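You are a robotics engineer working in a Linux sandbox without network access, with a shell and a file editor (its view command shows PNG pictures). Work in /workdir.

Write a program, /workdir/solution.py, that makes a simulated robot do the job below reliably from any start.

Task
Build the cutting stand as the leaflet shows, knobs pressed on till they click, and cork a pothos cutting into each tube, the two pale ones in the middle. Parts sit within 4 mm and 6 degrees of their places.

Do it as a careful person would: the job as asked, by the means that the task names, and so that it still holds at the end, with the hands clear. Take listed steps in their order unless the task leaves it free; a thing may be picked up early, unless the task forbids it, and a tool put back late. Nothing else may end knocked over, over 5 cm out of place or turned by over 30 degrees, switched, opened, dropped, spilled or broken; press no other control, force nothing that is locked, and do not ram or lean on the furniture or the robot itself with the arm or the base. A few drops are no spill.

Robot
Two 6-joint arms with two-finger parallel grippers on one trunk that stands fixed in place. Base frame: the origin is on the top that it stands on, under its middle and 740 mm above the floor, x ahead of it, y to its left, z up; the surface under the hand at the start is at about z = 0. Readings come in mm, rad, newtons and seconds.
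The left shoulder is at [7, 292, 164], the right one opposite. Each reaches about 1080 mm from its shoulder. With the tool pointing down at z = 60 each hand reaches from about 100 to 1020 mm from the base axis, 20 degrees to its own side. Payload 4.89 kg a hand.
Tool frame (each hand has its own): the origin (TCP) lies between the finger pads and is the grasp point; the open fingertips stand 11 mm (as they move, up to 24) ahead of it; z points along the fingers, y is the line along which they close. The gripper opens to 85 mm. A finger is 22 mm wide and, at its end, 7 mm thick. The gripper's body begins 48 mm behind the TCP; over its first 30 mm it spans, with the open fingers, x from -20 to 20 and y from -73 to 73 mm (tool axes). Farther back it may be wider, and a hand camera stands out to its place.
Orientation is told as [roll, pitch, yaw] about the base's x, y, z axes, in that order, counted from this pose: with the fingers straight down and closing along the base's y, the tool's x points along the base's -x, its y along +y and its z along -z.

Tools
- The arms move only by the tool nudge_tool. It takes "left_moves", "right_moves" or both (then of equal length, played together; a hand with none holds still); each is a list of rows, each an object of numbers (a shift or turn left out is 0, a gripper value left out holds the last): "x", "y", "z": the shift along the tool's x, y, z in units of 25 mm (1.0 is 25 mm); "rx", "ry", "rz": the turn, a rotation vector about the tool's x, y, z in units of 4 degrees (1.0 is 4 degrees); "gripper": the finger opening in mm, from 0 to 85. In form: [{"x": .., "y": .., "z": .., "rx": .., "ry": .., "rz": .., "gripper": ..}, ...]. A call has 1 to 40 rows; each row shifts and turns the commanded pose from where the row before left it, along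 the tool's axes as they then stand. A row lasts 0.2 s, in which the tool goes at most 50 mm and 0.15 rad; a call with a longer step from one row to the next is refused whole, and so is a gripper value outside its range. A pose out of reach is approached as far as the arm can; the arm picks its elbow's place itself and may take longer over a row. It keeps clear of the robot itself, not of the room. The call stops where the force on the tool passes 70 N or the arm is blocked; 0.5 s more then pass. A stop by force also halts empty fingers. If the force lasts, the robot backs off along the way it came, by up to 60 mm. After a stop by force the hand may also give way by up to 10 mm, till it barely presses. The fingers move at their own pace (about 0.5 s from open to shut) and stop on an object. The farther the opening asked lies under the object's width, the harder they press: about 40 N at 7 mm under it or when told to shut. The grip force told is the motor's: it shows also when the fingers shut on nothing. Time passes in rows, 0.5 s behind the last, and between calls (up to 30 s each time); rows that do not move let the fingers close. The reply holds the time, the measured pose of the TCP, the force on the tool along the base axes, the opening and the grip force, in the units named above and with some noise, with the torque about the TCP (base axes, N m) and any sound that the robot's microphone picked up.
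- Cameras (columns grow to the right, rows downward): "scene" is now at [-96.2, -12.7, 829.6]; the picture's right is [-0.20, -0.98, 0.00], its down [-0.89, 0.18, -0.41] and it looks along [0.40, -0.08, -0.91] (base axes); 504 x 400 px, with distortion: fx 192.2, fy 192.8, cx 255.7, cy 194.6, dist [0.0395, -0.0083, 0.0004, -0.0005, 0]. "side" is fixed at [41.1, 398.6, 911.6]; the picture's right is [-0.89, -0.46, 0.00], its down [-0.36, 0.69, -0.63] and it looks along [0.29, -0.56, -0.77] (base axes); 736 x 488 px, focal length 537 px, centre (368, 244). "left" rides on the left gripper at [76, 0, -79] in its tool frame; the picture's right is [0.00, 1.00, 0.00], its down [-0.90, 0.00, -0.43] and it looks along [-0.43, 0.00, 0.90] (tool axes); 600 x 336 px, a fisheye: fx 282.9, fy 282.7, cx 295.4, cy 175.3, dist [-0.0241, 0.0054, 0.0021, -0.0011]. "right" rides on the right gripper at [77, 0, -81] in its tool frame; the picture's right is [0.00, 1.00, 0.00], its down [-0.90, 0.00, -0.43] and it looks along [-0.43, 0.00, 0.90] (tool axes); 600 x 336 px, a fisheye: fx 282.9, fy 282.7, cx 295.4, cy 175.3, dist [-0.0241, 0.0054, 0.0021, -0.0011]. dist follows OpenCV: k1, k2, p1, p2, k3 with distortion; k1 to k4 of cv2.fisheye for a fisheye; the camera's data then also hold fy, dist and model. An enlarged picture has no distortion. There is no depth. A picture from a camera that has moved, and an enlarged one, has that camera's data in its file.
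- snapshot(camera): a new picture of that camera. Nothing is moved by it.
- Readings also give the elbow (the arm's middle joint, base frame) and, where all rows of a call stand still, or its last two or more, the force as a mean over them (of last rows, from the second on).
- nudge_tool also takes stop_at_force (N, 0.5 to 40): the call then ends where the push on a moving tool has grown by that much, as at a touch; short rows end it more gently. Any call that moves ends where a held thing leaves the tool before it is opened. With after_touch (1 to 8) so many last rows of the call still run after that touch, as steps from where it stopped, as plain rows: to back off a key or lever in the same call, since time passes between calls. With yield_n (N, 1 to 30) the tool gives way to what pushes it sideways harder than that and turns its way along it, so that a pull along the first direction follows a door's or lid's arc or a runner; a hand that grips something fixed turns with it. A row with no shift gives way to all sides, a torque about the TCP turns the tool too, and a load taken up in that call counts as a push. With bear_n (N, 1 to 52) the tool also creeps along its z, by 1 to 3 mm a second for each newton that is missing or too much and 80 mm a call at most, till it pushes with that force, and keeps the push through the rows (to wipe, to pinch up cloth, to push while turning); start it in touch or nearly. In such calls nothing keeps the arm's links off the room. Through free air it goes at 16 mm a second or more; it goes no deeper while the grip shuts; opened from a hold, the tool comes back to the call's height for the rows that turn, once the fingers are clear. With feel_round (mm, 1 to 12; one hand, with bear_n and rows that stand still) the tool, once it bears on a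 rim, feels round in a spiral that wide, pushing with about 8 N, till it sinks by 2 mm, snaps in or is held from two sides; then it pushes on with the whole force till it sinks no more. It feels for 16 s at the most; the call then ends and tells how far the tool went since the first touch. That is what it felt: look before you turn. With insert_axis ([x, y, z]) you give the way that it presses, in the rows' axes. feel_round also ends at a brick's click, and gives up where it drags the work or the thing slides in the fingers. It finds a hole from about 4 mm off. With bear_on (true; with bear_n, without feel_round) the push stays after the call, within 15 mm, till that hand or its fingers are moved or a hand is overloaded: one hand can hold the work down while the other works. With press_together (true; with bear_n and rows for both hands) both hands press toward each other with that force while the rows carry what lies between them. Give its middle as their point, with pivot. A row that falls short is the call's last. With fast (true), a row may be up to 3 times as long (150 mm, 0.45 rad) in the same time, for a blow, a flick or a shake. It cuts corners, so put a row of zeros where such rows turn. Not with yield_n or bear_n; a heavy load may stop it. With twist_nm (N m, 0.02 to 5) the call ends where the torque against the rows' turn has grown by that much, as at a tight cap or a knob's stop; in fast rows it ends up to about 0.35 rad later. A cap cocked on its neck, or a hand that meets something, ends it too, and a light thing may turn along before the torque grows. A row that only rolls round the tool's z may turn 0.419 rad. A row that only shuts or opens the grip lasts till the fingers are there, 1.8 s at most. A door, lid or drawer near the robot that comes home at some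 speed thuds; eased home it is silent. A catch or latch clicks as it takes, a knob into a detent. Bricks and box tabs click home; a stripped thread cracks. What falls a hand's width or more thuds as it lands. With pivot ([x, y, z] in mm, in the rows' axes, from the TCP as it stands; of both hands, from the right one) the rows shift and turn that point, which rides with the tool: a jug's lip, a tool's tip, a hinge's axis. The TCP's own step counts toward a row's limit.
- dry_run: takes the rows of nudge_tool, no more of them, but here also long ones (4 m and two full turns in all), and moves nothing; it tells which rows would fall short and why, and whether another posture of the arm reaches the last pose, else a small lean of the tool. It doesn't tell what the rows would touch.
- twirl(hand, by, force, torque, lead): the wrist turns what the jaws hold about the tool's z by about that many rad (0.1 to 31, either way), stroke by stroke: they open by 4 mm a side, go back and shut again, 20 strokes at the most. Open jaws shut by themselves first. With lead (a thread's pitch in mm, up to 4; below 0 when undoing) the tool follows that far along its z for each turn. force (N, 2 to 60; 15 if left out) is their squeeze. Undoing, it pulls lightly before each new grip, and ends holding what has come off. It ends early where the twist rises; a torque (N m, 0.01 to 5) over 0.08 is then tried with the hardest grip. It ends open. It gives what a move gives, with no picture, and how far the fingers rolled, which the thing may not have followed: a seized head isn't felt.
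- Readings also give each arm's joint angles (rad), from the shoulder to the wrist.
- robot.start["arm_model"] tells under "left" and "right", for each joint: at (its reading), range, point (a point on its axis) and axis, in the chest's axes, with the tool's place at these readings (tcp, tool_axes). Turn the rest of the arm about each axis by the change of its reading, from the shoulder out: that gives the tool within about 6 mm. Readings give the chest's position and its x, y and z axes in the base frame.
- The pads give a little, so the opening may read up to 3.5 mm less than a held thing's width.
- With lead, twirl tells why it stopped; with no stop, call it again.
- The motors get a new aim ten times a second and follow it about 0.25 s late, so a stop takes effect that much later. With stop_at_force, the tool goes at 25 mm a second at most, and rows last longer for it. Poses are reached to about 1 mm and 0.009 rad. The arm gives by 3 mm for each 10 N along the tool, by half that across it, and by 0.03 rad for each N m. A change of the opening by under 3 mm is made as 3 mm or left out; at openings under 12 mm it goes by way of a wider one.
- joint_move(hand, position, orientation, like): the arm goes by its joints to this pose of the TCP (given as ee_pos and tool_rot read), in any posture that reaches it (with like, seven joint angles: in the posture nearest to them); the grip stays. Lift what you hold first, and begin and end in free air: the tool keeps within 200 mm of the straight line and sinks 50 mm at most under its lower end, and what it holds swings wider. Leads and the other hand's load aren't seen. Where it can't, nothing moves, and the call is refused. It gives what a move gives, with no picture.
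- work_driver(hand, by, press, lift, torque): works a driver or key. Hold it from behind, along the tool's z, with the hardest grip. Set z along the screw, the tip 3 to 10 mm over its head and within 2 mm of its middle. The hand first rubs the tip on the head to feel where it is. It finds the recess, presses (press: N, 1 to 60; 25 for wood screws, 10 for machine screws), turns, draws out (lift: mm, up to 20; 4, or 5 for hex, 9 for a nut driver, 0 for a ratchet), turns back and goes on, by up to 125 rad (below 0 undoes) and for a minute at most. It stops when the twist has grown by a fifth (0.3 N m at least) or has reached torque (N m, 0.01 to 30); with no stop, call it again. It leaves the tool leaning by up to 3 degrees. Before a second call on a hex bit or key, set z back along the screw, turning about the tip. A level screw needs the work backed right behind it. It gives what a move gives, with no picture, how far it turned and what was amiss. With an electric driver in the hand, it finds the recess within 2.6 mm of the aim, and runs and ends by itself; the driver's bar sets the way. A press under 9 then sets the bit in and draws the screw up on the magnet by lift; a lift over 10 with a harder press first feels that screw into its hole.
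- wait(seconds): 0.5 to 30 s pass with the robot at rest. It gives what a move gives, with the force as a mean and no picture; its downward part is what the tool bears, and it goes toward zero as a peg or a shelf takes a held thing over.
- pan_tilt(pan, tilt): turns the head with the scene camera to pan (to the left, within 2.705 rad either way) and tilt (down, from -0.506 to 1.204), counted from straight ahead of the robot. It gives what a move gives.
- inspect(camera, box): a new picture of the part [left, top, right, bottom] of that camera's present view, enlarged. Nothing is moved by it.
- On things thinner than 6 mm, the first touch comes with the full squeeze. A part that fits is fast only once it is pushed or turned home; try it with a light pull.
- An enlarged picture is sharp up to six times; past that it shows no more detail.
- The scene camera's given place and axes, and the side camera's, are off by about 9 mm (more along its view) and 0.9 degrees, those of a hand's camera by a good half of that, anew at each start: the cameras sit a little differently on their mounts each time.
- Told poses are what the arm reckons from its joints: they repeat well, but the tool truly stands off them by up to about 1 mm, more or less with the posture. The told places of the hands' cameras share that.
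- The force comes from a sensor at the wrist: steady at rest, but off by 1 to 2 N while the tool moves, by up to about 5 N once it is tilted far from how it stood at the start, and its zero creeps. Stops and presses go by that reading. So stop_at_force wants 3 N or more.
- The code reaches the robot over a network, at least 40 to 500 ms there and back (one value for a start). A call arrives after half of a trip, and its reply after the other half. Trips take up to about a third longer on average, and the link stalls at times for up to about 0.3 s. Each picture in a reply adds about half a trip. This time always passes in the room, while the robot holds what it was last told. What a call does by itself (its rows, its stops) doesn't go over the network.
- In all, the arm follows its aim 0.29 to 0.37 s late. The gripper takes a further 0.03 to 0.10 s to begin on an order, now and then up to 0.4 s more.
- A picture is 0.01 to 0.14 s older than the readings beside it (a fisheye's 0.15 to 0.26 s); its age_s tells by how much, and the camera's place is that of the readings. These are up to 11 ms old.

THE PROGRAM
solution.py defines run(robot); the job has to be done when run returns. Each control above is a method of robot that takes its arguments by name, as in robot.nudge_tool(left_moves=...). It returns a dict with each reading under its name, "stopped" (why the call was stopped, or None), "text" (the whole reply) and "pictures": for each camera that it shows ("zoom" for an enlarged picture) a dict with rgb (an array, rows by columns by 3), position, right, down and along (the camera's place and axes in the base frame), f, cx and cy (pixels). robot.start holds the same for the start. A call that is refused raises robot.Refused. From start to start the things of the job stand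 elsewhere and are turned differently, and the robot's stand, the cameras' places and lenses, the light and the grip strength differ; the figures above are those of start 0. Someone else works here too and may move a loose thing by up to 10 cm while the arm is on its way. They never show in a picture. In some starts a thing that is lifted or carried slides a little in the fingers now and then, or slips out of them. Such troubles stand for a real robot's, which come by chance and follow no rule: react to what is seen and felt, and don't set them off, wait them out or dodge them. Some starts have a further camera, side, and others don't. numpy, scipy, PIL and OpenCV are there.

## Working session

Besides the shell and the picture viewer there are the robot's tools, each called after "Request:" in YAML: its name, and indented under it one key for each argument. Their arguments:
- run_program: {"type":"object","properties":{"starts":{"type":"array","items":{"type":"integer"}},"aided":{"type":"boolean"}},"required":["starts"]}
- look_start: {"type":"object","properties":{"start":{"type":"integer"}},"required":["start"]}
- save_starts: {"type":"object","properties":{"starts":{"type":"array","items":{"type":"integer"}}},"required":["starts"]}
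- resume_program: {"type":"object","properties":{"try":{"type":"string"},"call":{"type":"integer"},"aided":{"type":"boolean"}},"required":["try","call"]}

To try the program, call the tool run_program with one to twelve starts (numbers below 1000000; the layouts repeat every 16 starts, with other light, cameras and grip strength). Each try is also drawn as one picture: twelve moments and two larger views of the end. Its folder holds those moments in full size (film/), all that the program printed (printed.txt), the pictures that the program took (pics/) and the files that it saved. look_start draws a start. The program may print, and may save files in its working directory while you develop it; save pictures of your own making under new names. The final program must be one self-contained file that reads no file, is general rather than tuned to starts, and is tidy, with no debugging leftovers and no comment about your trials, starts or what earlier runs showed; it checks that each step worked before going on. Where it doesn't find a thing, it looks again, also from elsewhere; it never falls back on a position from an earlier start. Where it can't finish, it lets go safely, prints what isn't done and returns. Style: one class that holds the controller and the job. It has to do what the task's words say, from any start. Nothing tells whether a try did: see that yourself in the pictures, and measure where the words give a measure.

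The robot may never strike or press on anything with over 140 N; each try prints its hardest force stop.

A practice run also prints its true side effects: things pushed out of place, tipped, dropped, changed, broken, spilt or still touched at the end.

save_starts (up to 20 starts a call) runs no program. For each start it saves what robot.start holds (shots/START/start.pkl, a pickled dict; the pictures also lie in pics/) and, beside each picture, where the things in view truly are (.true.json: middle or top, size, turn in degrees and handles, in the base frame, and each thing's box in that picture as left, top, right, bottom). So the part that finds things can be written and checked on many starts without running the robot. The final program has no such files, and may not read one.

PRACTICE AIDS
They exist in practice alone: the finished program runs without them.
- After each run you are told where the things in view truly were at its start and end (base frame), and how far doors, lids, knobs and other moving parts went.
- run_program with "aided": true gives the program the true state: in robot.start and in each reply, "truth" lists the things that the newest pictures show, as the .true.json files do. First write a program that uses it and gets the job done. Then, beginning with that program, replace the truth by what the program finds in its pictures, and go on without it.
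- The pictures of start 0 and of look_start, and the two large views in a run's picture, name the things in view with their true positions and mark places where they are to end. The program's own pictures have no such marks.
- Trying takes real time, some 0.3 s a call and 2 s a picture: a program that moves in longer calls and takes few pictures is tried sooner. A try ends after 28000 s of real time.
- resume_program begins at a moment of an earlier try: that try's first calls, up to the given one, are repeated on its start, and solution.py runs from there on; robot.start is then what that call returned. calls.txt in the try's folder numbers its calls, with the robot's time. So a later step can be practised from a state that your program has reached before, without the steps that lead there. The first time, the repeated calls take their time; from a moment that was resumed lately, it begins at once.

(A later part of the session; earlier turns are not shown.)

```bash
cd /workdir/dev; cat p4_find.py
```

```text
# ---------------------------------------------------------------- finding things

TABLE = ((-110, 760), (-640, 520))
CELL = 3.0


def ground(area, z=0.0):
    """The points of a level grid over the area, as rows along x by columns along y."""
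    x, y = np.meshgrid(np.arange(*area[0], CELL), np.arange(*area[1], CELL), indexing="ij")
    return np.stack([x, y, z + 0 * x], axis=2)


CELLS = ground(TABLE, 18)[::7, ::7].reshape(-1, 3)


def around(place, radius):
    return (place[0] - radius, place[0] + radius), (place[1] - radius, place[1] + radius)


def unseen_share(views):
    """For each of the top's cells, how likely these views would have missed a thing there."""
    return 0.4 ** sum((sighted(view, CELLS)[1] for view in views), np.zeros(len(CELLS)))


def matches(shape, views, area=TABLE, turns=None, height=0.0, count=1):
    """The poses in which the shape best explains its colour in the views, as (score, pose), best first."""
    found = []
    for rest in shape.rests:
        probe = rest.probe
        extent = np.linalg.norm(probe[:, :2], axis=1).max()
        margin = int(extent / CELL) + 1
        wider = [(low - margin * CELL, high + margin * CELL) for low, high in area]
        maps = {z: tint_at(views, shape.tint, ground(wider, z + height))[0].astype(np.float32) for z in set(probe[:, 2])}
        step = min(np.degrees(5 / extent), 10)
        best, best_turn = -np.ones(next(iter(maps.values())).shape), 0
        for degrees in np.arange(*(turns or (0, rest.period)), step):
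            cells = np.round(probe[:, :2] @ turn(Z, degrees)[:2, :2].T / CELL).astype(int) + margin
            score = 0
            for z, colour in maps.items():
                level = probe[:, 2] == z
                kernel = np.bincount(cells[level] @ (2 * margin + 1, 1), probe[level, 3], (2 * margin + 1) ** 2)
                score = score + cv2.filter2D(colour, -1, kernel.reshape(2 * margin + 1, -1), borderType=cv2.BORDER_CONSTANT)
            best, best_turn = np.maximum(best, score), np.where(score > best, degrees, best_turn)
        best, best_turn = best[margin:-margin, margin:-margin], best_turn[margin:-margin, margin:-margin]
        peaks = np.argwhere(best == ndimage.maximum_filter(best, 9))
        for i, j in sorted(peaks, key=lambda at: -best[tuple(at)])[:4 * count]:
            T = flat_pose(area[0][0] + CELL * i, area[1][0] + CELL * j, height, best_turn[i, j]) @ rest.pose
            found.append((float(best[i, j]), T))
    return distinct(shape, found)[:count]


def middle_of(shape, T):
    return carry(T, (shape.solids[0].min(0) + shape.solids[0].max(0)) / 2) if hasattr(shape, "solids") else T[:3, 3]


def fit_part(shape, T, views, reaches=(8, 4, 2)):
    """As fit, for a thing that stands on the top; a loose part that doesn't fit so may rest on something else."""
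    T, share = fit(shape, T, views, ON_TOP, reaches, firmness=1.5)
    if 0.1 < share < 0.75 and any(shape is part for part in (UPRIGHT, RAIL, KNOB)):
        raised, better = fit(shape, T, views, FREE[:, :3] if shape is KNOB else FREE, (14, 10, 6, 4, 2.5), firmness=0.5)
        if better > share + 0.15 and carry(raised, np.vstack(shape.solids))[:, 2].min() > -3:
            return raised, better
    return T, share


def locate(shape, views, count=1, heights=(0,), **search):
    """The best fitting poses of the shape, as (share of its edges that agree, pose), best first."""
    found = [T for z in heights for score, T in matches(shape, views, height=z, count=count + 3, **search) if score > 0.12]
    return distinct(shape, [fit_part(shape, T, views, (14, 8, 4, 2.5))[::-1] for T in found])


def distinct(shape, found):
    kept = []
    for score, T in sorted(found, key=lambda match: -match[0]):
        if all(np.linalg.norm(middle_of(shape, T) - middle_of(shape, better)) > 22 for _, better in kept):
            kept.append((score, T))
    return kept


def directions(count):
    """Unit vectors spread evenly over the sphere."""
    z = 1 - (2 * np.arange(count) + 1) / count
    a = np.arange(count) * np.pi * (3 - np.sqrt(5))
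    return np.column_stack([np.sqrt(1 - z * z) * np.cos(a), np.sqrt(1 - z * z) * np.sin(a), z])


def read(volume, corner, spacing, points):
    """The values of a grid of cubes at these points."""
    cells = np.clip(np.round((points - corner) / spacing).astype(int), 0, np.array(volume.shape) - 1)
    return volume[cells[..., 0], cells[..., 1], cells[..., 2]]


def rod_freedom(T):
    return np.column_stack([FREE[:, :3], np.vstack([np.zeros((3, 2)), T[:3, :2]])])


def other_way_up(T, length):
    return T @ pose(length * Z, turn(X, 180))


def bore_seen(T, views):
    """How surely the views show the rim of a knob's bore at T's origin; below zero if they show a plain face."""
    total = 0
    for view in views:
        uv, seen = sighted(view, carry(T, lathe(*((0, r) for r in (3, 3.8, 4.6, 5.4, 7, 7.8)), sides=16)), "brass")
        light = np.log(sample(view.rgb, uv).mean(1) + 10).reshape(6, 16)
        rim = np.median(light[4:].min(0) - light[:4].min(0))
        facing = T[:3, 2] @ unit(T[:3, 3] - view.told[:3, 3])
        if facing > 0.25: log('    bore', round(facing, 2), round(rim, 2), round(seen.mean(), 2))
        total += ramp(facing, 0.25, 0.6) * ramp(seen.mean(), 0.6, 1) * (ramp(rim, 0, 0.24) - 0.5)
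    return total


def fit_knob(T, views):
    """As fit_part, for a knob in any attitude."""
    attitudes = [np.eye(3)] + [turn(Z, yaw) @ turn(Y, 90) for yaw in range(0, 180, 30)]
    fits = [fit_part(KNOB, pose(middle_of(KNOB, T), axes) @ pose(-11.5 * Z), views) for axes in attitudes]
    log('    knob', [round(s, 2) for _, s in fits])
    T, share = max(fits, key=lambda found: found[1] + 0.06 * found[0][2, 2])
    return max((T, other_way_up(T, 23)), key=lambda T: bore_seen(T, views)), share


def roundness(T, view):
    """How much better the tube's rounded bottom than a square end fits the view at T's origin."""
    light = cv2.GaussianBlur(np.log(view.rgb.mean(2) + 10), (0, 0), 0.8)
    shifts, strengths = np.array(list(itertools.product(np.arange(-3, 3.1, 0.5), [0], np.arange(-7, 7.1, 0.5)))), []
    T = pose(T[:3, 3], axes_along(T[:3, 2], np.cross(T[:3, 2], view.told[:3, 2])))
    for shape in (TUBE, SQUARE_END):
        points, normals = outline(shape, T, view, 1.5)
        end = (points - T[:3, 3]) @ T[:3, 2] < 12
        uv, normals = project(view, points[end] + (shifts @ T[:3, :3].T)[:, None])[0], normals[end]
        step = np.abs(sample(light, uv + 1.5 * normals) - sample(light, uv - 1.5 * normals))
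        strengths.append(np.minimum(step / 0.06, 1).mean(1).max() if end.any() else 0)
    log('    roundness', np.round(strengths, 2))
    return strengths[0] - strengths[1]


def fit_tube(T, views):
    """The pose that lays a tube on the views, and how well they agree with it, from 0 to 1."""
    heights = np.arange(-60, 206)
    window = np.r_[np.full(10, -1.5), np.full(10, 2), np.ones(126), np.full(10, 2), np.full(10, -1.5)] / 166
    for reach in (12, 7, 4):
        T, _ = fit(None, T, views, rod_freedom(T), [reach] * 2, tube_marks, 0.3)
        ridges = [glass_ridge(T, view, heights, 1) for view in views]
        along = sum(np.maximum(ridge.max(1), 0) * seen for ridge, _, _, seen in ridges) / (sum(seen for *_, seen in ridges) + 0.7)
        score = np.correlate(along, window)
        T = T @ pose((score.argmax() - 50) * Z)
    return T, float(min(2.2 * score.max(), 1))


def tube_at_rest(T):
    """Sets a tube that nearly stands upright, and one that nearly lies on the top level."""
    middle, axis = middle_of(TUBE, T), T[:3, 2]
    if abs(axis[2]) > 0.99:
        axis = Z
    elif abs(axis[2]) < 0.12 and middle[2] < 17:
        middle[2], axis = 12.5, axis * (1, 1, 0)
    return pose(middle, axes_along(axis)) @ pose(-72.5 * Z)


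def tube_matches(views, area):
    """Poses of a rod of glass with none round it, in any attitude, as (score, pose), best first."""
    wider, spacing = [(low - 80, high + 80) for low, high in area], 2 * CELL
    layers = [tint_at(views, "glass", ground(wider, z)[::2, ::2]) for z in np.arange(0, 290, spacing)]
    glass = ndimage.uniform_filter(np.stack([value ** 2 * count / (count + 1) * (count > 1) for value, count in layers], 2), 2)
    glass -= 0.8 * ndimage.uniform_filter(glass, 9)
    corner, ways, found = np.array([wider[0][0], wider[1][0], 0]) - CELL, directions(1200)[:610], []
    for cell in np.argsort(-glass, axis=None)[:3000:2]:
        middle = corner + spacing * np.array(np.unravel_index(cell, glass.shape))
        way = ways[middle[2] - 72 * ways[:, 2] > -8]
        score = np.sqrt(np.maximum(read(glass, corner, spacing, middle + way[:, None] * np.arange(-66, 67, 11)[:, None]), 0)).mean(1)
        if len(way):
            found.append((float(score.max()), pose(middle, axes_along(way[score.argmax()])) @ pose(-72.5 * Z)))
    return distinct(TUBE, found)


def find_tubes(views, area):
    """The tubes in the area, as (agreement, pose), best first."""
    fits = [fit_tube(T, views) for _, T in tube_matches(views, area)[:24]]
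    return distinct(TUBE, [(share, tube_at_rest(T)) for T, share in fits])


def cutting_matches(views, area, top=125):
    """Poses where a cork has a thin green stem on one side and leaves on the other, as (score, pose), best first."""
    wider = [(low - 90, high + 90) for low, high in area]
    levels, corner = np.arange(0, top + 90, CELL), np.array([wider[0][0], wider[1][0], 0])

    def volume(name):
        layers = [tint_at(views, name, ground(wider, z)) for z in levels]
        return np.stack([value ** 2 * count / (count + 0.5) * (count > 1) for value, count in layers], 2).astype(np.float32)

    green, cork = volume("stem"), ndimage.uniform_filter(volume("cork"), 5)
    leafy, thick = ndimage.maximum_filter(ndimage.uniform_filter(green, 3), 7), ndimage.uniform_filter(green, 5)
    thin = ndimage.maximum_filter(np.minimum(green, 2 * (green - thick)), 2)
    likely = (cork > 0.3) & (ndimage.maximum_filter(green, 21) > 0.3)
    likely[1::2] = likely[:, 1::2] = likely[:, :, 1::2] = likely[:, :, :2] = likely[:, :, levels > top] = False
    ways, found = directions(1500), []
    for middle in corner + CELL * np.argwhere(likely):
        way = ways[middle[2] - 90 * ways[:, 2] > -6]
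        stem = read(thin, corner, CELL, middle - way[:, None] * np.arange(24, 86, 6)[:, None]).mean(1)
        leaves = read(leafy, corner, CELL, middle + way[:, None] * np.arange(30, 76, 15)[:, None]).mean(1)
        score = np.maximum(stem, 0) * (0.3 + leaves) * read(cork, corner, CELL, middle[None])
        found.append((float(score.max()), pose(middle - 3 * way[score.argmax()], axes_along(way[score.argmax()]))))
    return distinct(CORK, [match for match in found if match[0] > 0.02])


def leafiness(T, views):
    """How surely there is green where the cutting's leaves should be."""
    rings = np.stack([lathe((z, 0), (z, 7), (z, 14), (z, 21), sides=12) for z in (48, 62)])
    value, count = tint_at(views, "green", carry(T, rings))
    return float(np.mean((value * (count > 0)).max(1))) if count.any() else 0.5


def fit_cutting(T, views, reaches=(8, 5, 3, 2), freedom=None, firmness=0.0):
    """The pose that lays the cork's outline and the stem on the views, and how well all agrees, from 0 to 1."""
    anchor = T
    for reach in reaches:
        T, _ = fit(CORK, T, views, rod_freedom(T) if freedom is None else freedom, [reach], stem_marks, firmness, anchor)
    stem = [stem_marks(T, view, 1) for view in views]
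    error, weight = np.concatenate([mark_errors(m, T)[0] for m in stem]), np.concatenate([m.weight for m in stem])
    along = (np.sum(weight * (np.abs(error) < 6)) + 1) / (len(weight) + 3)
    inside = tint_at(views, "cork", carry(T, lathe((-6, 5), (4, 9), (12, 9), sides=6)))[0].mean()
    edges = max(fit(CORK, T, views, FIXED, [2])[1], 0)
    return T, float(np.sqrt(along * inside * (0.4 + 0.6 * edges) * min(1, 0.1 + 1.2 * leafiness(T, views))))


def fit_corked(T, views):
    """As fit_cutting, for a cutting that hangs by its cork in a hole, with its stem out of sight."""
    T, edges = fit(HEAD, T, views, FREE[:, :3], (7, 4, 2), firmness=3.0)
    inside = tint_at(views, "cork", carry(T, lathe((5, 7), (11, 7), sides=6)))[0].mean()
    log('    corked', round(edges, 2), round(inside, 2), round(leafiness(T, views), 2))
    return T, float(np.sqrt(inside * (0.3 + 0.7 * max(edges, 0))) * leafiness(T, views))


def same_cutting(A, B):
    """Whether two poses lean on the same cork or the same stem."""
    off = A[:3, 3] - B[:3, 3] + 6 * (A[:3, 2] - B[:3, 2])
    stem = carry(np.linalg.inv(B) @ A, np.outer((-30, -55, -80), Z))
    astray = np.linalg.norm(stem - np.outer(np.clip(stem[:, 2], -95, 60), Z), axis=1)
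    return np.linalg.norm(off * (1, 1, 0.6)) < (19 if angle_between(A[:3, 2], B[:3, 2]) > 35 else 24) or np.median(astray) < 9


def find_cuttings(views, area, holes, known):
    """The cuttings in the area or in the holes, but for those at the known poses, as (agreement, pose), best first."""
    kept = [(1, T) for T in known]
    fits = [fit_cutting(T, views)[::-1] for _, T in cutting_matches(views, area)[:32]]
    fits += [fit_corked(T, views)[::-1] for T in holes if tint_at(views, "green", carry(T, 50 * Z))[1] > 1]
    for score, T in sorted(fits, key=lambda match: -match[0]):
        if score > 0.4 and not any(same_cutting(T, better) for _, better in kept):
            kept.append((score, T))
    return kept[len(known):]


def shade_of(T, views):
    """Whether the cutting is dark or pale, by the hue of its stem and its leaves."""
    local = np.vstack([np.outer(np.arange(-80, -20, 0.5), Z), lathe((45, 4), (55, 10), (55, 20), (70, 10), sides=12)])
    hues = [[-18.0]]
    for view in views:
        uv, seen = sighted(view, carry(T, local))
        green = seen & (sample(tint(view, "green"), uv) > 0.8)
        hues.append(sample(view.maps["hue"], uv)[green])
    return "dark" if np.mean(np.concatenate(hues) < -16) > 0.5 else "pale"


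def find_walls(views):
    """The blocks of the walls behind and to the right of the top, from their brown skirting."""
    brown, count = tint_at(views, "skirting", ground(((100, 900), (-850, -300))))

    def first(seen, brown, start, sign, otherwise):
        share = np.sum(brown * seen, 1) / np.maximum(np.sum(seen, 1), 12)
        return start + sign * CELL * np.argmax(share > 0.4) if np.any(share > 0.4) else otherwise

    back = first(count[160:, 110:] > 0, brown[160:, 110:], 580, 1, 680)
    right = first(count[:150, ::-1].T[60:] > 0, brown[:150, ::-1].T[60:], -481, -1, -550)
    return wall_blocks(back, right)
```

```bash
cd /workdir/dev; cat p5_motion.py
```

```text
# ---------------------------------------------------------------- the robot at work

APPROACH, HOVER = 50, 14


class CuttingStand:
    """The controller of both arms, and the job."""

    def __init__(self, robot):
        self.robot, self.state = robot, robot.start
        self.arms = {hand: make_arm(hand, robot.start) for hand in HANDS}
        self.aim = {hand: self.tool(hand) for hand in HANDS}
        self.opening = {hand: 85.0 for hand in HANDS}
        self.load = {hand: np.zeros((0, 4)) for hand in HANDS}
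        self.mount = {hand: np.linalg.inv(self.tool(hand)) @ told_camera(robot.start["pictures"][hand]) for hand in HANDS}
        self.eye = {hand: SimpleNamespace(fix=np.eye(4), cast=None) for hand in HANDS}
        self.blocks = {"trunk": trunk_blocks(self.arms.values()), "top": [block(pose(-500 * Z), (3000, 3000, 500))],
                       "unseen": [block(pose((510, 0, 0)), (220, 900, 200)), block(pose((680, 0, 0)), (70, 900, 268))]}
        self.rest = {hand: np.array([swing, -0.45, 1.25, 0.8, np.pi / 2, 0]) for hand, swing in zip(HANDS, (-0.5, -0.1))}
        self.random = np.random.default_rng(0)
        self.things, self.numbers, self.last_seen, self.unseen = [], itertools.count(), {}, np.ones(len(CELLS))
        self.plinth = self.holder = self.rack = self.examined = None
        self.failures, self.clicks = [], 0

    # ------------------------------------------------------------ moving

    def tool(self, hand):
        axes = Rotation.from_euler("xyz", self.state[hand + "_tool_rot"]).as_matrix() @ FINGERS_DOWN
        return pose(self.state[hand + "_ee_pos"], axes)

    def width(self, hand):
        return self.state[hand + "_grip_width"]

    def joints(self, hand):
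        return joints_for(self.arms[hand], self.aim[hand][None])[0][0]

    def squeezes(self, hand):
        return self.state[hand + "_finger_force"] > 0.6

    def holds(self, hand):
        """Whether the fingers press on something; they are given a moment to settle before the answer is no."""
        if not self.squeezes(hand):
            self.settle(hand)
        return self.squeezes(hand)

    def send(self, hand, poses, opening=None, **options):
        """Plays tool poses, one a row. Returns why the robot stopped early, or None."""
        stopped = None
        while len(poses) and not stopped:
            poses = in_rows([self.aim[hand], *poses])
            now, poses = poses[:40], poses[40:]
            rows = [row_between(A, B) for A, B in zip([self.aim[hand], *now], now)]
            if opening is not None:
                rows[0]["gripper"] = self.opening[hand] = float(opening)
            self.state = self.robot.nudge_tool(**{hand + "_moves": rows}, **options)
            tool, stopped, opening = self.tool(hand), self.state["stopped"], None
            self.clicks += "heard:" in self.state["text"] and "snap" in self.state["text"]
            off, twist = apart(now[-1], tool)
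            self.aim[hand] = tool if stopped or off > 2.5 or twist > 1.2 else now[-1].copy()
            if stopped and "left the tool" in stopped and self.squeezes(hand):
                passed = np.argmin([sum(apart(T, tool)) for T in now])
                poses, stopped = np.concatenate([now[max(passed, 1):], poses]), None
        return stopped

    def slide(self, hand, goal, speed=150, **options):
        """Moves the tool on a straight line, at this speed in mm a second."""
        way, twist = apart(self.aim[hand], goal)
        rows = int(np.ceil(max(way / (0.2 * speed), twist / 7, 1)))
        return self.send(hand, between(self.aim[hand], goal, np.arange(1, rows + 1) / rows), **options)

    def grip(self, hand, opening):
        self.send(hand, [self.aim[hand]], opening)

    def settle(self, hand):
        self.send(hand, [self.aim[hand]] * 2)

    def obstacles(self, without=()):
        return [b for name, blocks in self.blocks.items() if name not in without for b in blocks]

    def obstacles_for(self, hand, without=()):
        """What a hand has to keep clear of while the other arm is at rest."""
        return self.obstacles(without) + self.arm_blocks(other(hand), self.rest[other(hand)])

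    def arm_blocks(self, hand, Q):
        T, joints = arm_at(self.arms[hand], Q[None])
        blocks = [rod(a[0], b[0], radius + 20) for a, b, radius, _ in arm_rods(self.arms[hand], joints)]
        blocks += ball_blocks(T[0], self.load[hand][::len(self.load[hand]) // 12 + 1], 25)
        return blocks + [block(T[0] @ pose((20, 0, -65)), (70, 65, 85), 25)]

    def clearance(self, hand, Q, balls, blocks):
        """How far the arm and the balls on its tool stay from the blocks and the arm, for each row of joint angles."""
        T, joints = arm_at(self.arms[hand], Q)
        rods = arm_rods(self.arms[hand], joints)
        (centres, radii), at = arm_balls(rods), placed_balls(T, balls)
        upper, wrist = rods[0][3] + rods[1][3], rods[-1][3]
        least = np.minimum(gap(at, balls[:, 3], blocks), gap(centres[:, upper:], radii[upper:] + 8, blocks))
        foreign = [b for b in blocks if not any(b is own for own in self.blocks["trunk"])]
        least = np.minimum(least, 5 * gap(centres[:, :upper], radii[:upper] + 8, foreign))
        for a, b, radius, _ in rods[:2] + rods[3:4]:
            least = np.minimum(least, rod_gap(at, balls[:, 3], a, b, radius + 10))
        for a, b, radius, _ in rods[:2]:
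            least = np.minimum(least, rod_gap(centres[:, -wrist:], radii[-wrist:], a, b, radius + 12))
        return least

    def room_at(self, hand, T, balls, blocks):
        """The clearance at each of the tool poses; far below zero where a pose is out of reach."""
        Q, reached = joints_for(self.arms[hand], T)
        room = np.full(len(T), -1e3)
        if reached.any():
            room[reached] = self.clearance(hand, Q[reached], balls, blocks)
        return room

    def route(self, hand, goal, opening, tries, care=1.0):
        """Joint angles, closely spaced, along a free way to the goal pose; None if no way is found.

        Away from its ends, the way keeps more and more clear of all that is known, and high over what isn't.
        """
        arm, ends = self.arms[hand], np.stack([self.aim[hand], goal])
        (first, last), (_, reached) = joints_for(arm, ends)
        balls = np.vstack([pad_balls(opening), hand_balls(opening), self.load[hand]])
        blocks = self.obstacles() + self.arm_blocks(other(hand), self.joints(other(hand)))
        rooms, heights = self.clearance(hand, np.stack([first, last]), balls, blocks), lowest(ends, balls)

        def free_part(a, b):
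            Q = np.linspace(a, b, int(joint_span(a, b)) + 2)
            T = arm_at(arm, Q)[0]
            off = np.linalg.norm(T[:, None, :3, 3] - ends[:, :3, 3], axis=2)
            free = self.clearance(hand, Q, balls, blocks) >= np.minimum(25 * care, (rooms + 0.1 * care * off).min(1)) - 1.5
            free &= lowest(T, balls) >= care * np.minimum(140, (heights + 0.25 * off).min(1) - 15)
            free &= np.abs(joints_for(arm, T)[0] - Q).max(1) < 0.01
            return Q[:np.argmin([*free, False])]

        def waypoint(turns, corner):
            """Above the ends at first; then near the corner, or on the way from it to a posture with the hand high."""
            T = arm_at(arm, corner[None])[0]
            by = (60, 140, 260)[turns] * Z if turns < 3 else self.random.uniform((-120, -120, -20), (120, 120, 160))
            (near,), (fine,) = joints_for(arm, shifted(T, by))
            high = self.random.uniform((-0.6, -0.4, 0.9, 0.8, 1.2, -2), (1.2, 0.5, 2.0, 2.2, 1.9, 2))
            return near if fine and (turns < 3 or turns % 2) else corner + (high - corner) * self.random.uniform(0.2, 1, 6)

        return connect(first, last, free_part, waypoint, tries) if reached and rooms[1] > -3 else None

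    def travel(self, hand, goal, opening=None, alone=True, tries=120):
        """Takes the tool round everything known to the goal pose. Returns whether it got there."""
        if alone:
            self.park(other(hand))
        widest = min(max(opening or 0, self.width(hand)), 85)
        Q = self.route(hand, goal, widest, tries)
        if Q is None and tries > 50:
            Q = self.route(hand, goal, widest, tries, care=0.35)
        if Q is None:
            return False
        T = arm_at(self.arms[hand], Q)[0]
        spins = Rotation.from_matrix(T[:-1, :3, :3].transpose(0, 2, 1) @ T[1:, :3, :3]).magnitude()
        steps = np.maximum(np.linalg.norm(np.diff(T[:, :3, 3], axis=0), axis=1) / 45, spins / 0.135)
        gone = np.r_[0, np.cumsum(np.maximum(steps, np.abs(np.diff(Q, axis=0)).max(1) / 0.2) + 1e-9)]
        rows = np.arange(int(np.ceil(gone[-1])) + 2)
        pace = np.minimum(1, np.minimum(rows + 1, len(rows) - rows) / 3)
        marks = np.cumsum(pace) / pace.sum() * gone[-1]
        poses = arm_at(self.arms[hand], np.column_stack([np.interp(marks, gone, q) for q in Q.T]))[0]
        poses[-1] = goal
        stopped = self.send(hand, [*poses, goal], opening)
        off, twist = apart(goal, self.tool(hand))
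        return not stopped and off < 4 and twist < 2

    def park(self, hand):
        """Folds the arm up on its own side, if it isn't there yet."""
        rest = arm_at(self.arms[hand], self.rest[hand][None])[0][0]
        return apart(rest, self.aim[hand])[0] < 5 or self.travel(hand, rest, alone=False)
```

```bash
cd /workdir/dev; cat p6_look.py
```

```text
    # ------------------------------------------------------------ what is where

    def add(self, sort, T, shade=None, on=None):
        thing = SimpleNamespace(name=f"{sort} {next(self.numbers)}", sort=sort, kind=KINDS[sort], shade=shade,
                                T=None, on=None, sure=False, tries=0)
        self.things.append(thing)
        self.note(thing, T, on)
        return thing

    def note(self, thing, T, on=None):
        """Keeps where the thing is and what it sits in; what sits in it goes along. T is None while it is held."""
        for rider in self.things:
            if rider.on is thing:
                self.note(rider, T @ np.linalg.inv(thing.T) @ rider.T, thing)
        if T is not None and thing.sort == "cutting" and on is None:
            T = pose(T[:3, 3], axes_along(T[:3, 2], Z))
            stem = carry(T, np.outer(np.arange(-85, 5, 5), Z))
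            if T[2, 2] > 0.4 and any(np.linalg.norm(stem - hole[:3, 3], axis=1).min() < 14 for hole in self.holder_holes()):
                on = self.holder
        for stand, seat in self.seats(thing.sort) if T is not None and on is None else ():
            if T[2, 2] > 0.98 and apart(T, seat)[0] < (9 if thing.sort == "tube" else 3.5):
                T, on = seat if thing.sort == "tube" else T, stand
        thing.T, thing.on = T, on
        if T is None:
            self.blocks[thing.name] = []
        else:
            self.blocks[thing.name] = cutting_blocks(T) if thing.sort == "cutting" else boxes(thing.kind.shape, T)

    def forget(self, thing, place):
        """Gives the thing up as lost somewhere near this place."""
        log('  FORGET', thing.name, np.round(place))
        self.things = [known for known in self.things if known is not thing]
        self.last_seen[thing.sort] = np.array(place)
        del self.blocks[thing.name]

    def all_of(self, *sorts):
        return [thing for thing in self.things if thing.sort in sorts]

    def unfitted(self, sort, shade=None):
        """The known things of this sort and shade that aren't part of the stand yet."""
        return [thing for thing in self.all_of(sort) if thing.on is not self.plinth and shade in (None, thing.shade)]

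    def holder_holes(self):
        return [self.holder.T @ pose((x, 0, 102)) for x in HOLDER_HOLES]

    def seats(self, sort):
        """Where a thing of this sort can sit in the plinth or the rack, as (the stand, the pose)."""
        return ([(self.plinth, self.plinth.T @ seat) for step, seat, _ in STEPS if step == sort]
                + [(self.rack, self.rack.T @ pose((x, 0, 6))) for x in RACK_HOLES if sort == "tube"])

    # ------------------------------------------------------------ looking

    def screens(self, without=(), leaves=False):
        """The blocks that hide what lies behind them."""
        return [b for name, blocks in self.blocks.items() if name not in without
                and name.split()[0] not in ("top", "unseen", "walls", "tube")
                for b in (blocks[:-1] if name.startswith("cutting") and not leaves else blocks)]

    def shoot(self, hand, without=()):
        """A picture from a hand's camera, as a view in which the robot and the known things hide what they cover."""
        picture = self.robot.inspect(camera=hand, box=ZOOM)["pictures"]["zoom"]
        hidden = []
        for side in HANDS:
            centres, radii = arm_balls(arm_rods(self.arms[side], arm_at(self.arms[side], self.joints(side)[None])[1]))
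            opening = min(self.width(side), 85)
            balls = np.vstack([pad_balls(opening), hand_balls(opening)[7 * (side == hand):]])
            hidden += [np.column_stack([centres[0], radii + 12])[:-4 if side == hand else None],
                       np.column_stack([carry(self.tool(side), balls[:, :3]), balls[:, 3] + 2])]
        view = make_view(picture, self.eye[hand], hidden)
        veil(view, self.screens(without))
        return view

    def tool_for_view(self, hand, target, distance, yaw, lean=0.0, heading=0.0):
        """The tool pose from which the camera looks at the target, leaning by that much from straight down."""
        axes = turn(Z, heading) @ turn(Y, lean) @ turn(Z, yaw - heading) @ np.column_stack([Y, X, -Z])
        return pose(np.asarray(target, float) - distance * axes[:, 2], axes) @ np.linalg.inv(self.mount[hand])

    def viewpoints(self, hand, points, distance, without):
        """Tool poses with a view of the points: the poses, the directions of view and how good each view is."""
        target, arm = points.mean(0), self.arms[hand]
        slants = [(0, 0), *itertools.product((22, 42, 60, 76), range(0, 360, 30))]
        options = np.array([(far, yaw, *slant) for far in (0, 70, 160) for yaw in range(0, 360, 45) for slant in slants])
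        poses = np.stack([self.tool_for_view(hand, target, distance + far, *rest) for far, *rest in options])
        free = self.room_at(hand, poses, np.vstack([pad_balls(85), hand_balls(85)]), self.obstacles_for(hand)) > 25
        poses, options = poses[free], options[free]
        eyes, Q = (poses @ self.mount[hand])[:, :3, 3], joints_for(arm, poses)[0]
        centres, radii = arm_balls(arm_rods(arm, arm_at(arm, Q)[1])[:4])
        screens, seen = self.screens(without, True) + self.arm_blocks(other(hand), self.rest[other(hand)])[:7], np.zeros(len(poses))
        if len(self.load[other(hand)]):
            screens += ball_blocks(self.tool(other(hand)), hand_balls(self.width(other(hand)))[::2], 2)
        for point in points:
            seen += (hits(point, eyes - point, screens) > 1) & (rod_gap(centres, radii, eyes, point + 0 * eyes, 10) > 0)
        return poses, unit(target - eyes), seen / len(points) - options[:, 0] / 900 - (options[:, 2] / 130) ** 2

    def look(self, hand, points, count, distance=200, without=(), views=(), axis=0 * Z):
        """Adds views of the points, from well spread places, up to count; the other hand helps where this one can't.

        The views of a thin thing with this axis are across it, and spread round it.
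        """
        views, across = list(views), np.eye(3) - np.outer(axis, axis)
        for side in (hand, other(hand)):
            if len(views) >= count or len(self.load[side]) or side != hand and len(views) > 1:
                continue
            poses, ways, merit = self.viewpoints(side, points, distance, without)
            Q, merit = joints_for(self.arms[side], poses)[0], merit - 0.7 * (ways @ axis) ** 2
            for _ in range(count + 10):
                if len(views) == count or not np.any(merit > 0):
                    break
                spreads = [90 - np.abs(angle_between(ways @ across, view.told[:3, 2] @ across) - 90) for view in views]
                spread = np.min([*spreads, np.full(len(ways), 60)], 0)
                best = np.argmax(merit + spread / 70 - 0.06 * np.abs(Q - self.joints(side)).max(1) - 9 * (merit <= 0))
                if self.travel(side, poses[best], 85, tries=12):
                    views.append(self.shoot(side, without))
                    merit[angle_between(ways, ways[best]) < 12] = 0
                else:
                    merit[np.abs(Q - Q[best]).max(1) < 0.5] = 0
        return views

    def look_at(self, hand, thing, count, views=()):
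        """Adds close views of the thing, up to count."""
        distance = 300 if np.ptp(thing.kind.balls[:, 0]) > 150 else 190
        axis = thing.T[:3, 2] * (thing.sort in ("cutting", "tube"))
        return self.look(hand, self.marks_of(thing), count, distance, [thing.name], views, axis)

    # ------------------------------------------------------------ finding

    def survey(self):
        """Looks over the whole top with both hands, sets their cameras right and notes all that they show."""
        stations = {"right": ((480, -330, 520, 0), (230, -330, 520, 0), (200, -90, 520, 40), (450, -70, 520, 0),
                              (300, -20, 400, -75), (300, -20, 380, 90)),
                    "left": ((430, 100, 520, 0), (400, 320, 520, 0), (170, 220, 520, -40), (300, 20, 400, 75),
                             (300, 20, 380, -90))}
        seen = {hand: [] for hand in HANDS}
        for hand in HANDS:
            for x, y, distance, yaw in stations[hand]:
                if self.travel(hand, self.tool_for_view(hand, (x, y, 0), distance, yaw), 85):
                    seen[hand].append(self.shoot(hand))
        views = seen["left"] + seen["right"]
        boards = [(shape, matches(shape, views)[0][1]) for shape in (PLINTH, RAIL)]
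        for hand in HANDS:
            boards = list(zip((PLINTH, RAIL), calibrate(self.eye[hand], seen[hand], boards)))
        leaflet = matches(LEAFLET, views, ((380, 680), (-300, 250)), turns=(-15, 15))[0][1]
        self.blocks.update(leaflet=leaflet_blocks(leaflet), walls=find_walls(views))
        score, second = matches(LEAFLET, views, ((380, 680), (leaflet[1, 3] + 420, 800)), turns=(-9, 9))[0]
        if score > 0.2:
            self.blocks["other kit"] = other_kit_blocks(second)
        self.holder, self.rack = (self.add(sort, locate(KINDS[sort].shape, views)[0][1]) for sort in ("holder", "rack"))
        self.plinth = self.add("plinth", boards[0][1])
        for _, hole in self.seats("tube")[4:]:
            self.add("tube", hole)
        for view in views:
            veil(view, self.screens())
        rail = self.add("rail", boards[1][1])
        self.blocks["unseen"] = [block(pose((330, -100, 0)), (400, 570, 70)), block(self.holder.T, (180, 60, 205))]
        for hand in HANDS[::-1]:
            seen[hand] += self.look(hand, self.marks_of(self.plinth), 4, 250, [self.plinth.name, rail.name])
            own = [view for view in seen[hand] if view.eye is self.eye[hand]]
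            self.note(self.plinth, calibrate(self.eye[hand], own, boards, (3, 2, 2))[0])
            if hand == "right":
                seen[hand] += self.look(hand, carry(self.holder.T, brick((-130, 0, 130), (-45, 45), [25])), 4, 340)
        views = seen["left"] + seen["right"]
        for sort in ("upright", "knob", "cutting"):
            self.discover(sort, views, TABLE, heights=[0])
        del self.blocks["unseen"][0]
        save_views(views, 'survey')
        for view in views:
            veil(view, self.screens())
        self.unseen = unseen_share(views)

    def discover(self, sort, views, area, heights=(0, 28)):
        """Notes the things of this sort that the views show in the area and that aren't known yet."""
        kind = KINDS[sort]
        if sort == "cutting":
            holes = self.holder_holes() + [seat for _, seat in self.seats(sort) if self.fitted("rail", STEPS[2][1])]
            found = find_cuttings(views, area, holes, [thing.T for thing in self.all_of(sort) if thing.T is not None])
        else:
            found = find_tubes(views, area) if sort == "tube" else locate(kind.shape, views, kind.count, heights, area=area)
        log('  discover', sort, [(round(s, 2), fmt(T)) for s, T in found[:5]])
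        for share, T in found:
            shade = shade_of(T, views) if sort == "cutting" else None
            solid = self.obstacles(["unseen", *(cutting.name for cutting in self.all_of("cutting"))])
            apart_from_all = sort == "cutting" or gap(middle_of(kind.shape, T)[None, None], np.zeros(1), solid) > 2
            missing = sum(thing.shade == shade for thing in self.all_of(sort)) < (2 if shade else kind.count)
            if share > (0.25 if sort == "knob" else 0.5) and apart_from_all and missing:
                self.add(sort, T, shade).sure = share > 0.75

    def search(self, sort, enough, looks=14):
        """Looks near the last place of such a thing, and where the top was seen least, till there is enough."""
        low = self.obstacles(["top", "unseen", *(thing.name for thing in self.all_of("cutting"))])
        need = self.unseen + 0.01
        if sort in self.last_seen:
            need = 0.05 * need + np.exp(-np.linalg.norm(CELLS - self.last_seen[sort], axis=1) / 120)
        need *= gap(CELLS[:, None], np.zeros(1), low + [block(b[0] @ pose(14 * Z), b[1]) for b in self.blocks["leaflet"][2:]]) > 5
        near, views, height = np.linalg.norm(CELLS - CELLS[:, None], axis=2) < 75, [], 190 if sort == "tube" else 75
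        for _ in range(looks):
            if enough():
                break
            patch = np.flatnonzero(near[np.argmax(near @ need)])
            points = CELLS[patch[np.argsort(-need[patch])[:16:2]]]
            log('  search', sort, np.round(points.mean(0)))
            before, middles = self.blocks["unseen"], (points.mean(0), self.last_seen.get(sort, points[0]))
            self.blocks["unseen"] = before + [block(pose(middle * (1, 1, 0)), (200, 200, height)) for middle in middles]
            new = self.look(nearer_hand(points[0]), points + (height - 75) * Z / 3, 3 + (sort == "tube"), 225 + height)
            self.blocks["unseen"] = before
            need *= unseen_share(new)
            need[patch] *= 0.1
            views = views[-9:] + new
            if new:
                self.discover(sort, views, around(points.mean(0), 200))
        return enough()

    def marks_of(self, thing):
        """Points of the thing that a view should show."""
        if thing.sort == "cutting":
            return carry(thing.T, np.outer((-70, -35, 4, 8, 12), Z))
        corners = np.vstack(thing.kind.shape.solids)
        return carry(thing.T, np.linspace(corners.min(0), corners.max(0), 7)[1:-1])

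    def refit(self, thing, views):
        """The thing's pose by these views, and how well they agree with it."""
        if thing.sort == "tube":
            T, share = fit_tube(thing.T, views)
            return tube_at_rest(T), share
        if thing.sort != "cutting":
            return fit_knob(thing.T, views) if thing.sort == "knob" else fit_part(thing.kind.shape, thing.T, views)
        fits = [fit_cutting(thing.T, views, firmness=2.0)]
        if thing.on and thing.T[2, 2] > 0.97:
            fits.append(fit_corked(pose(thing.T[:3, 3]), views))
        return max(fits, key=lambda found: found[1])

    def examine(self, hand, thing):
        """Looks closely at the thing, unless that was just done, and notes where it is. Returns whether it is there."""
        if thing is self.examined:
            return True
        self.examined = thing
        if thing.on is self.rack:
            self.follow(hand, thing.on)
            return True
        views = self.look_at(hand, thing, 2 if thing.sort in ("upright", "rail") else 3)
        if len(views) < 2:
            return True
        T, share = self.refit(thing, views)
        log('  examine', thing.name, fmt(T), round(share, 2), np.round(apart(T, thing.T), 1))
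        if share < (0.35 if thing.sort == "knob" else 0.45):
            self.forget(thing, thing.T[:3, 3])
            if thing.on is self.holder:
                self.follow(hand, self.holder)
            self.discover(thing.sort, views, around(T[:3, 3], 120))
            return False
        self.note(thing, T)
        thing.shade, thing.sure = thing.shade and shade_of(T, views), True
        if thing.sort == "cutting" and len(self.all_of("knob")) < 2:
            self.discover("knob", views, around(T[:3, 3], 80))
        if thing.sort == "knob" and abs(T[2, 2]) < 0.5:
            views = self.look(hand, self.marks_of(thing), 3, 170, [thing.name], axis=np.cross(Z, T[:3, 2])) + views
            self.note(thing, fit_knob(T, views)[0])
        if thing.sort == "tube" and T[2, 2] < 0.9:
            self.tell_ends(hand, thing)
        return True

    def tell_ends(self, hand, tube):
        """Looks closely at both ends of a fallen tube, to note which is its bottom."""
        def rounded(T):
            views = self.look(hand, carry(T, np.outer((-5, 0, 10), Z)), 1, 170, [tube.name], axis=2 * T[:3, 2])
            save_views(views, f'end{self.robot.n}'); log('  END', self.robot.n, np.round(T[:3].ravel(), 4).tolist())
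            return sum(roundness(T, view) for view in views)

        self.note(tube, max((tube.T, other_way_up(tube.T, 145)), key=rounded))

    def follow(self, hand, stand):
        """Looks whether the plinth, the rack or the holder is where it was, and finds it anew if it isn't."""
        shape, without = stand.kind.shape, [stand.name]
        views = self.look_at(hand, stand, 2)
        T, share = self.refit(stand, views) if views else (stand.T, 1)
        log('  follow', stand.name, fmt(T), round(share, 2), np.round(apart(T, stand.T), 1))
        if share < 0.5:
            without += [thing.name for thing in self.things if thing.on is stand]
            views += self.look(hand, self.marks_of(stand), 3, 480, without)
            turns = (yaw_of(stand.T) - 60, yaw_of(stand.T) + 60)
            fits = locate(shape, views, area=around(stand.T[:3, 3], 150), turns=turns)
            share, T = max([(share + 0.1, T), *fits], key=lambda match: match[0])
            log('  found', stand.name, fmt(T), round(share, 2), np.round(apart(T, stand.T), 1))
        self.note(stand, T)
```

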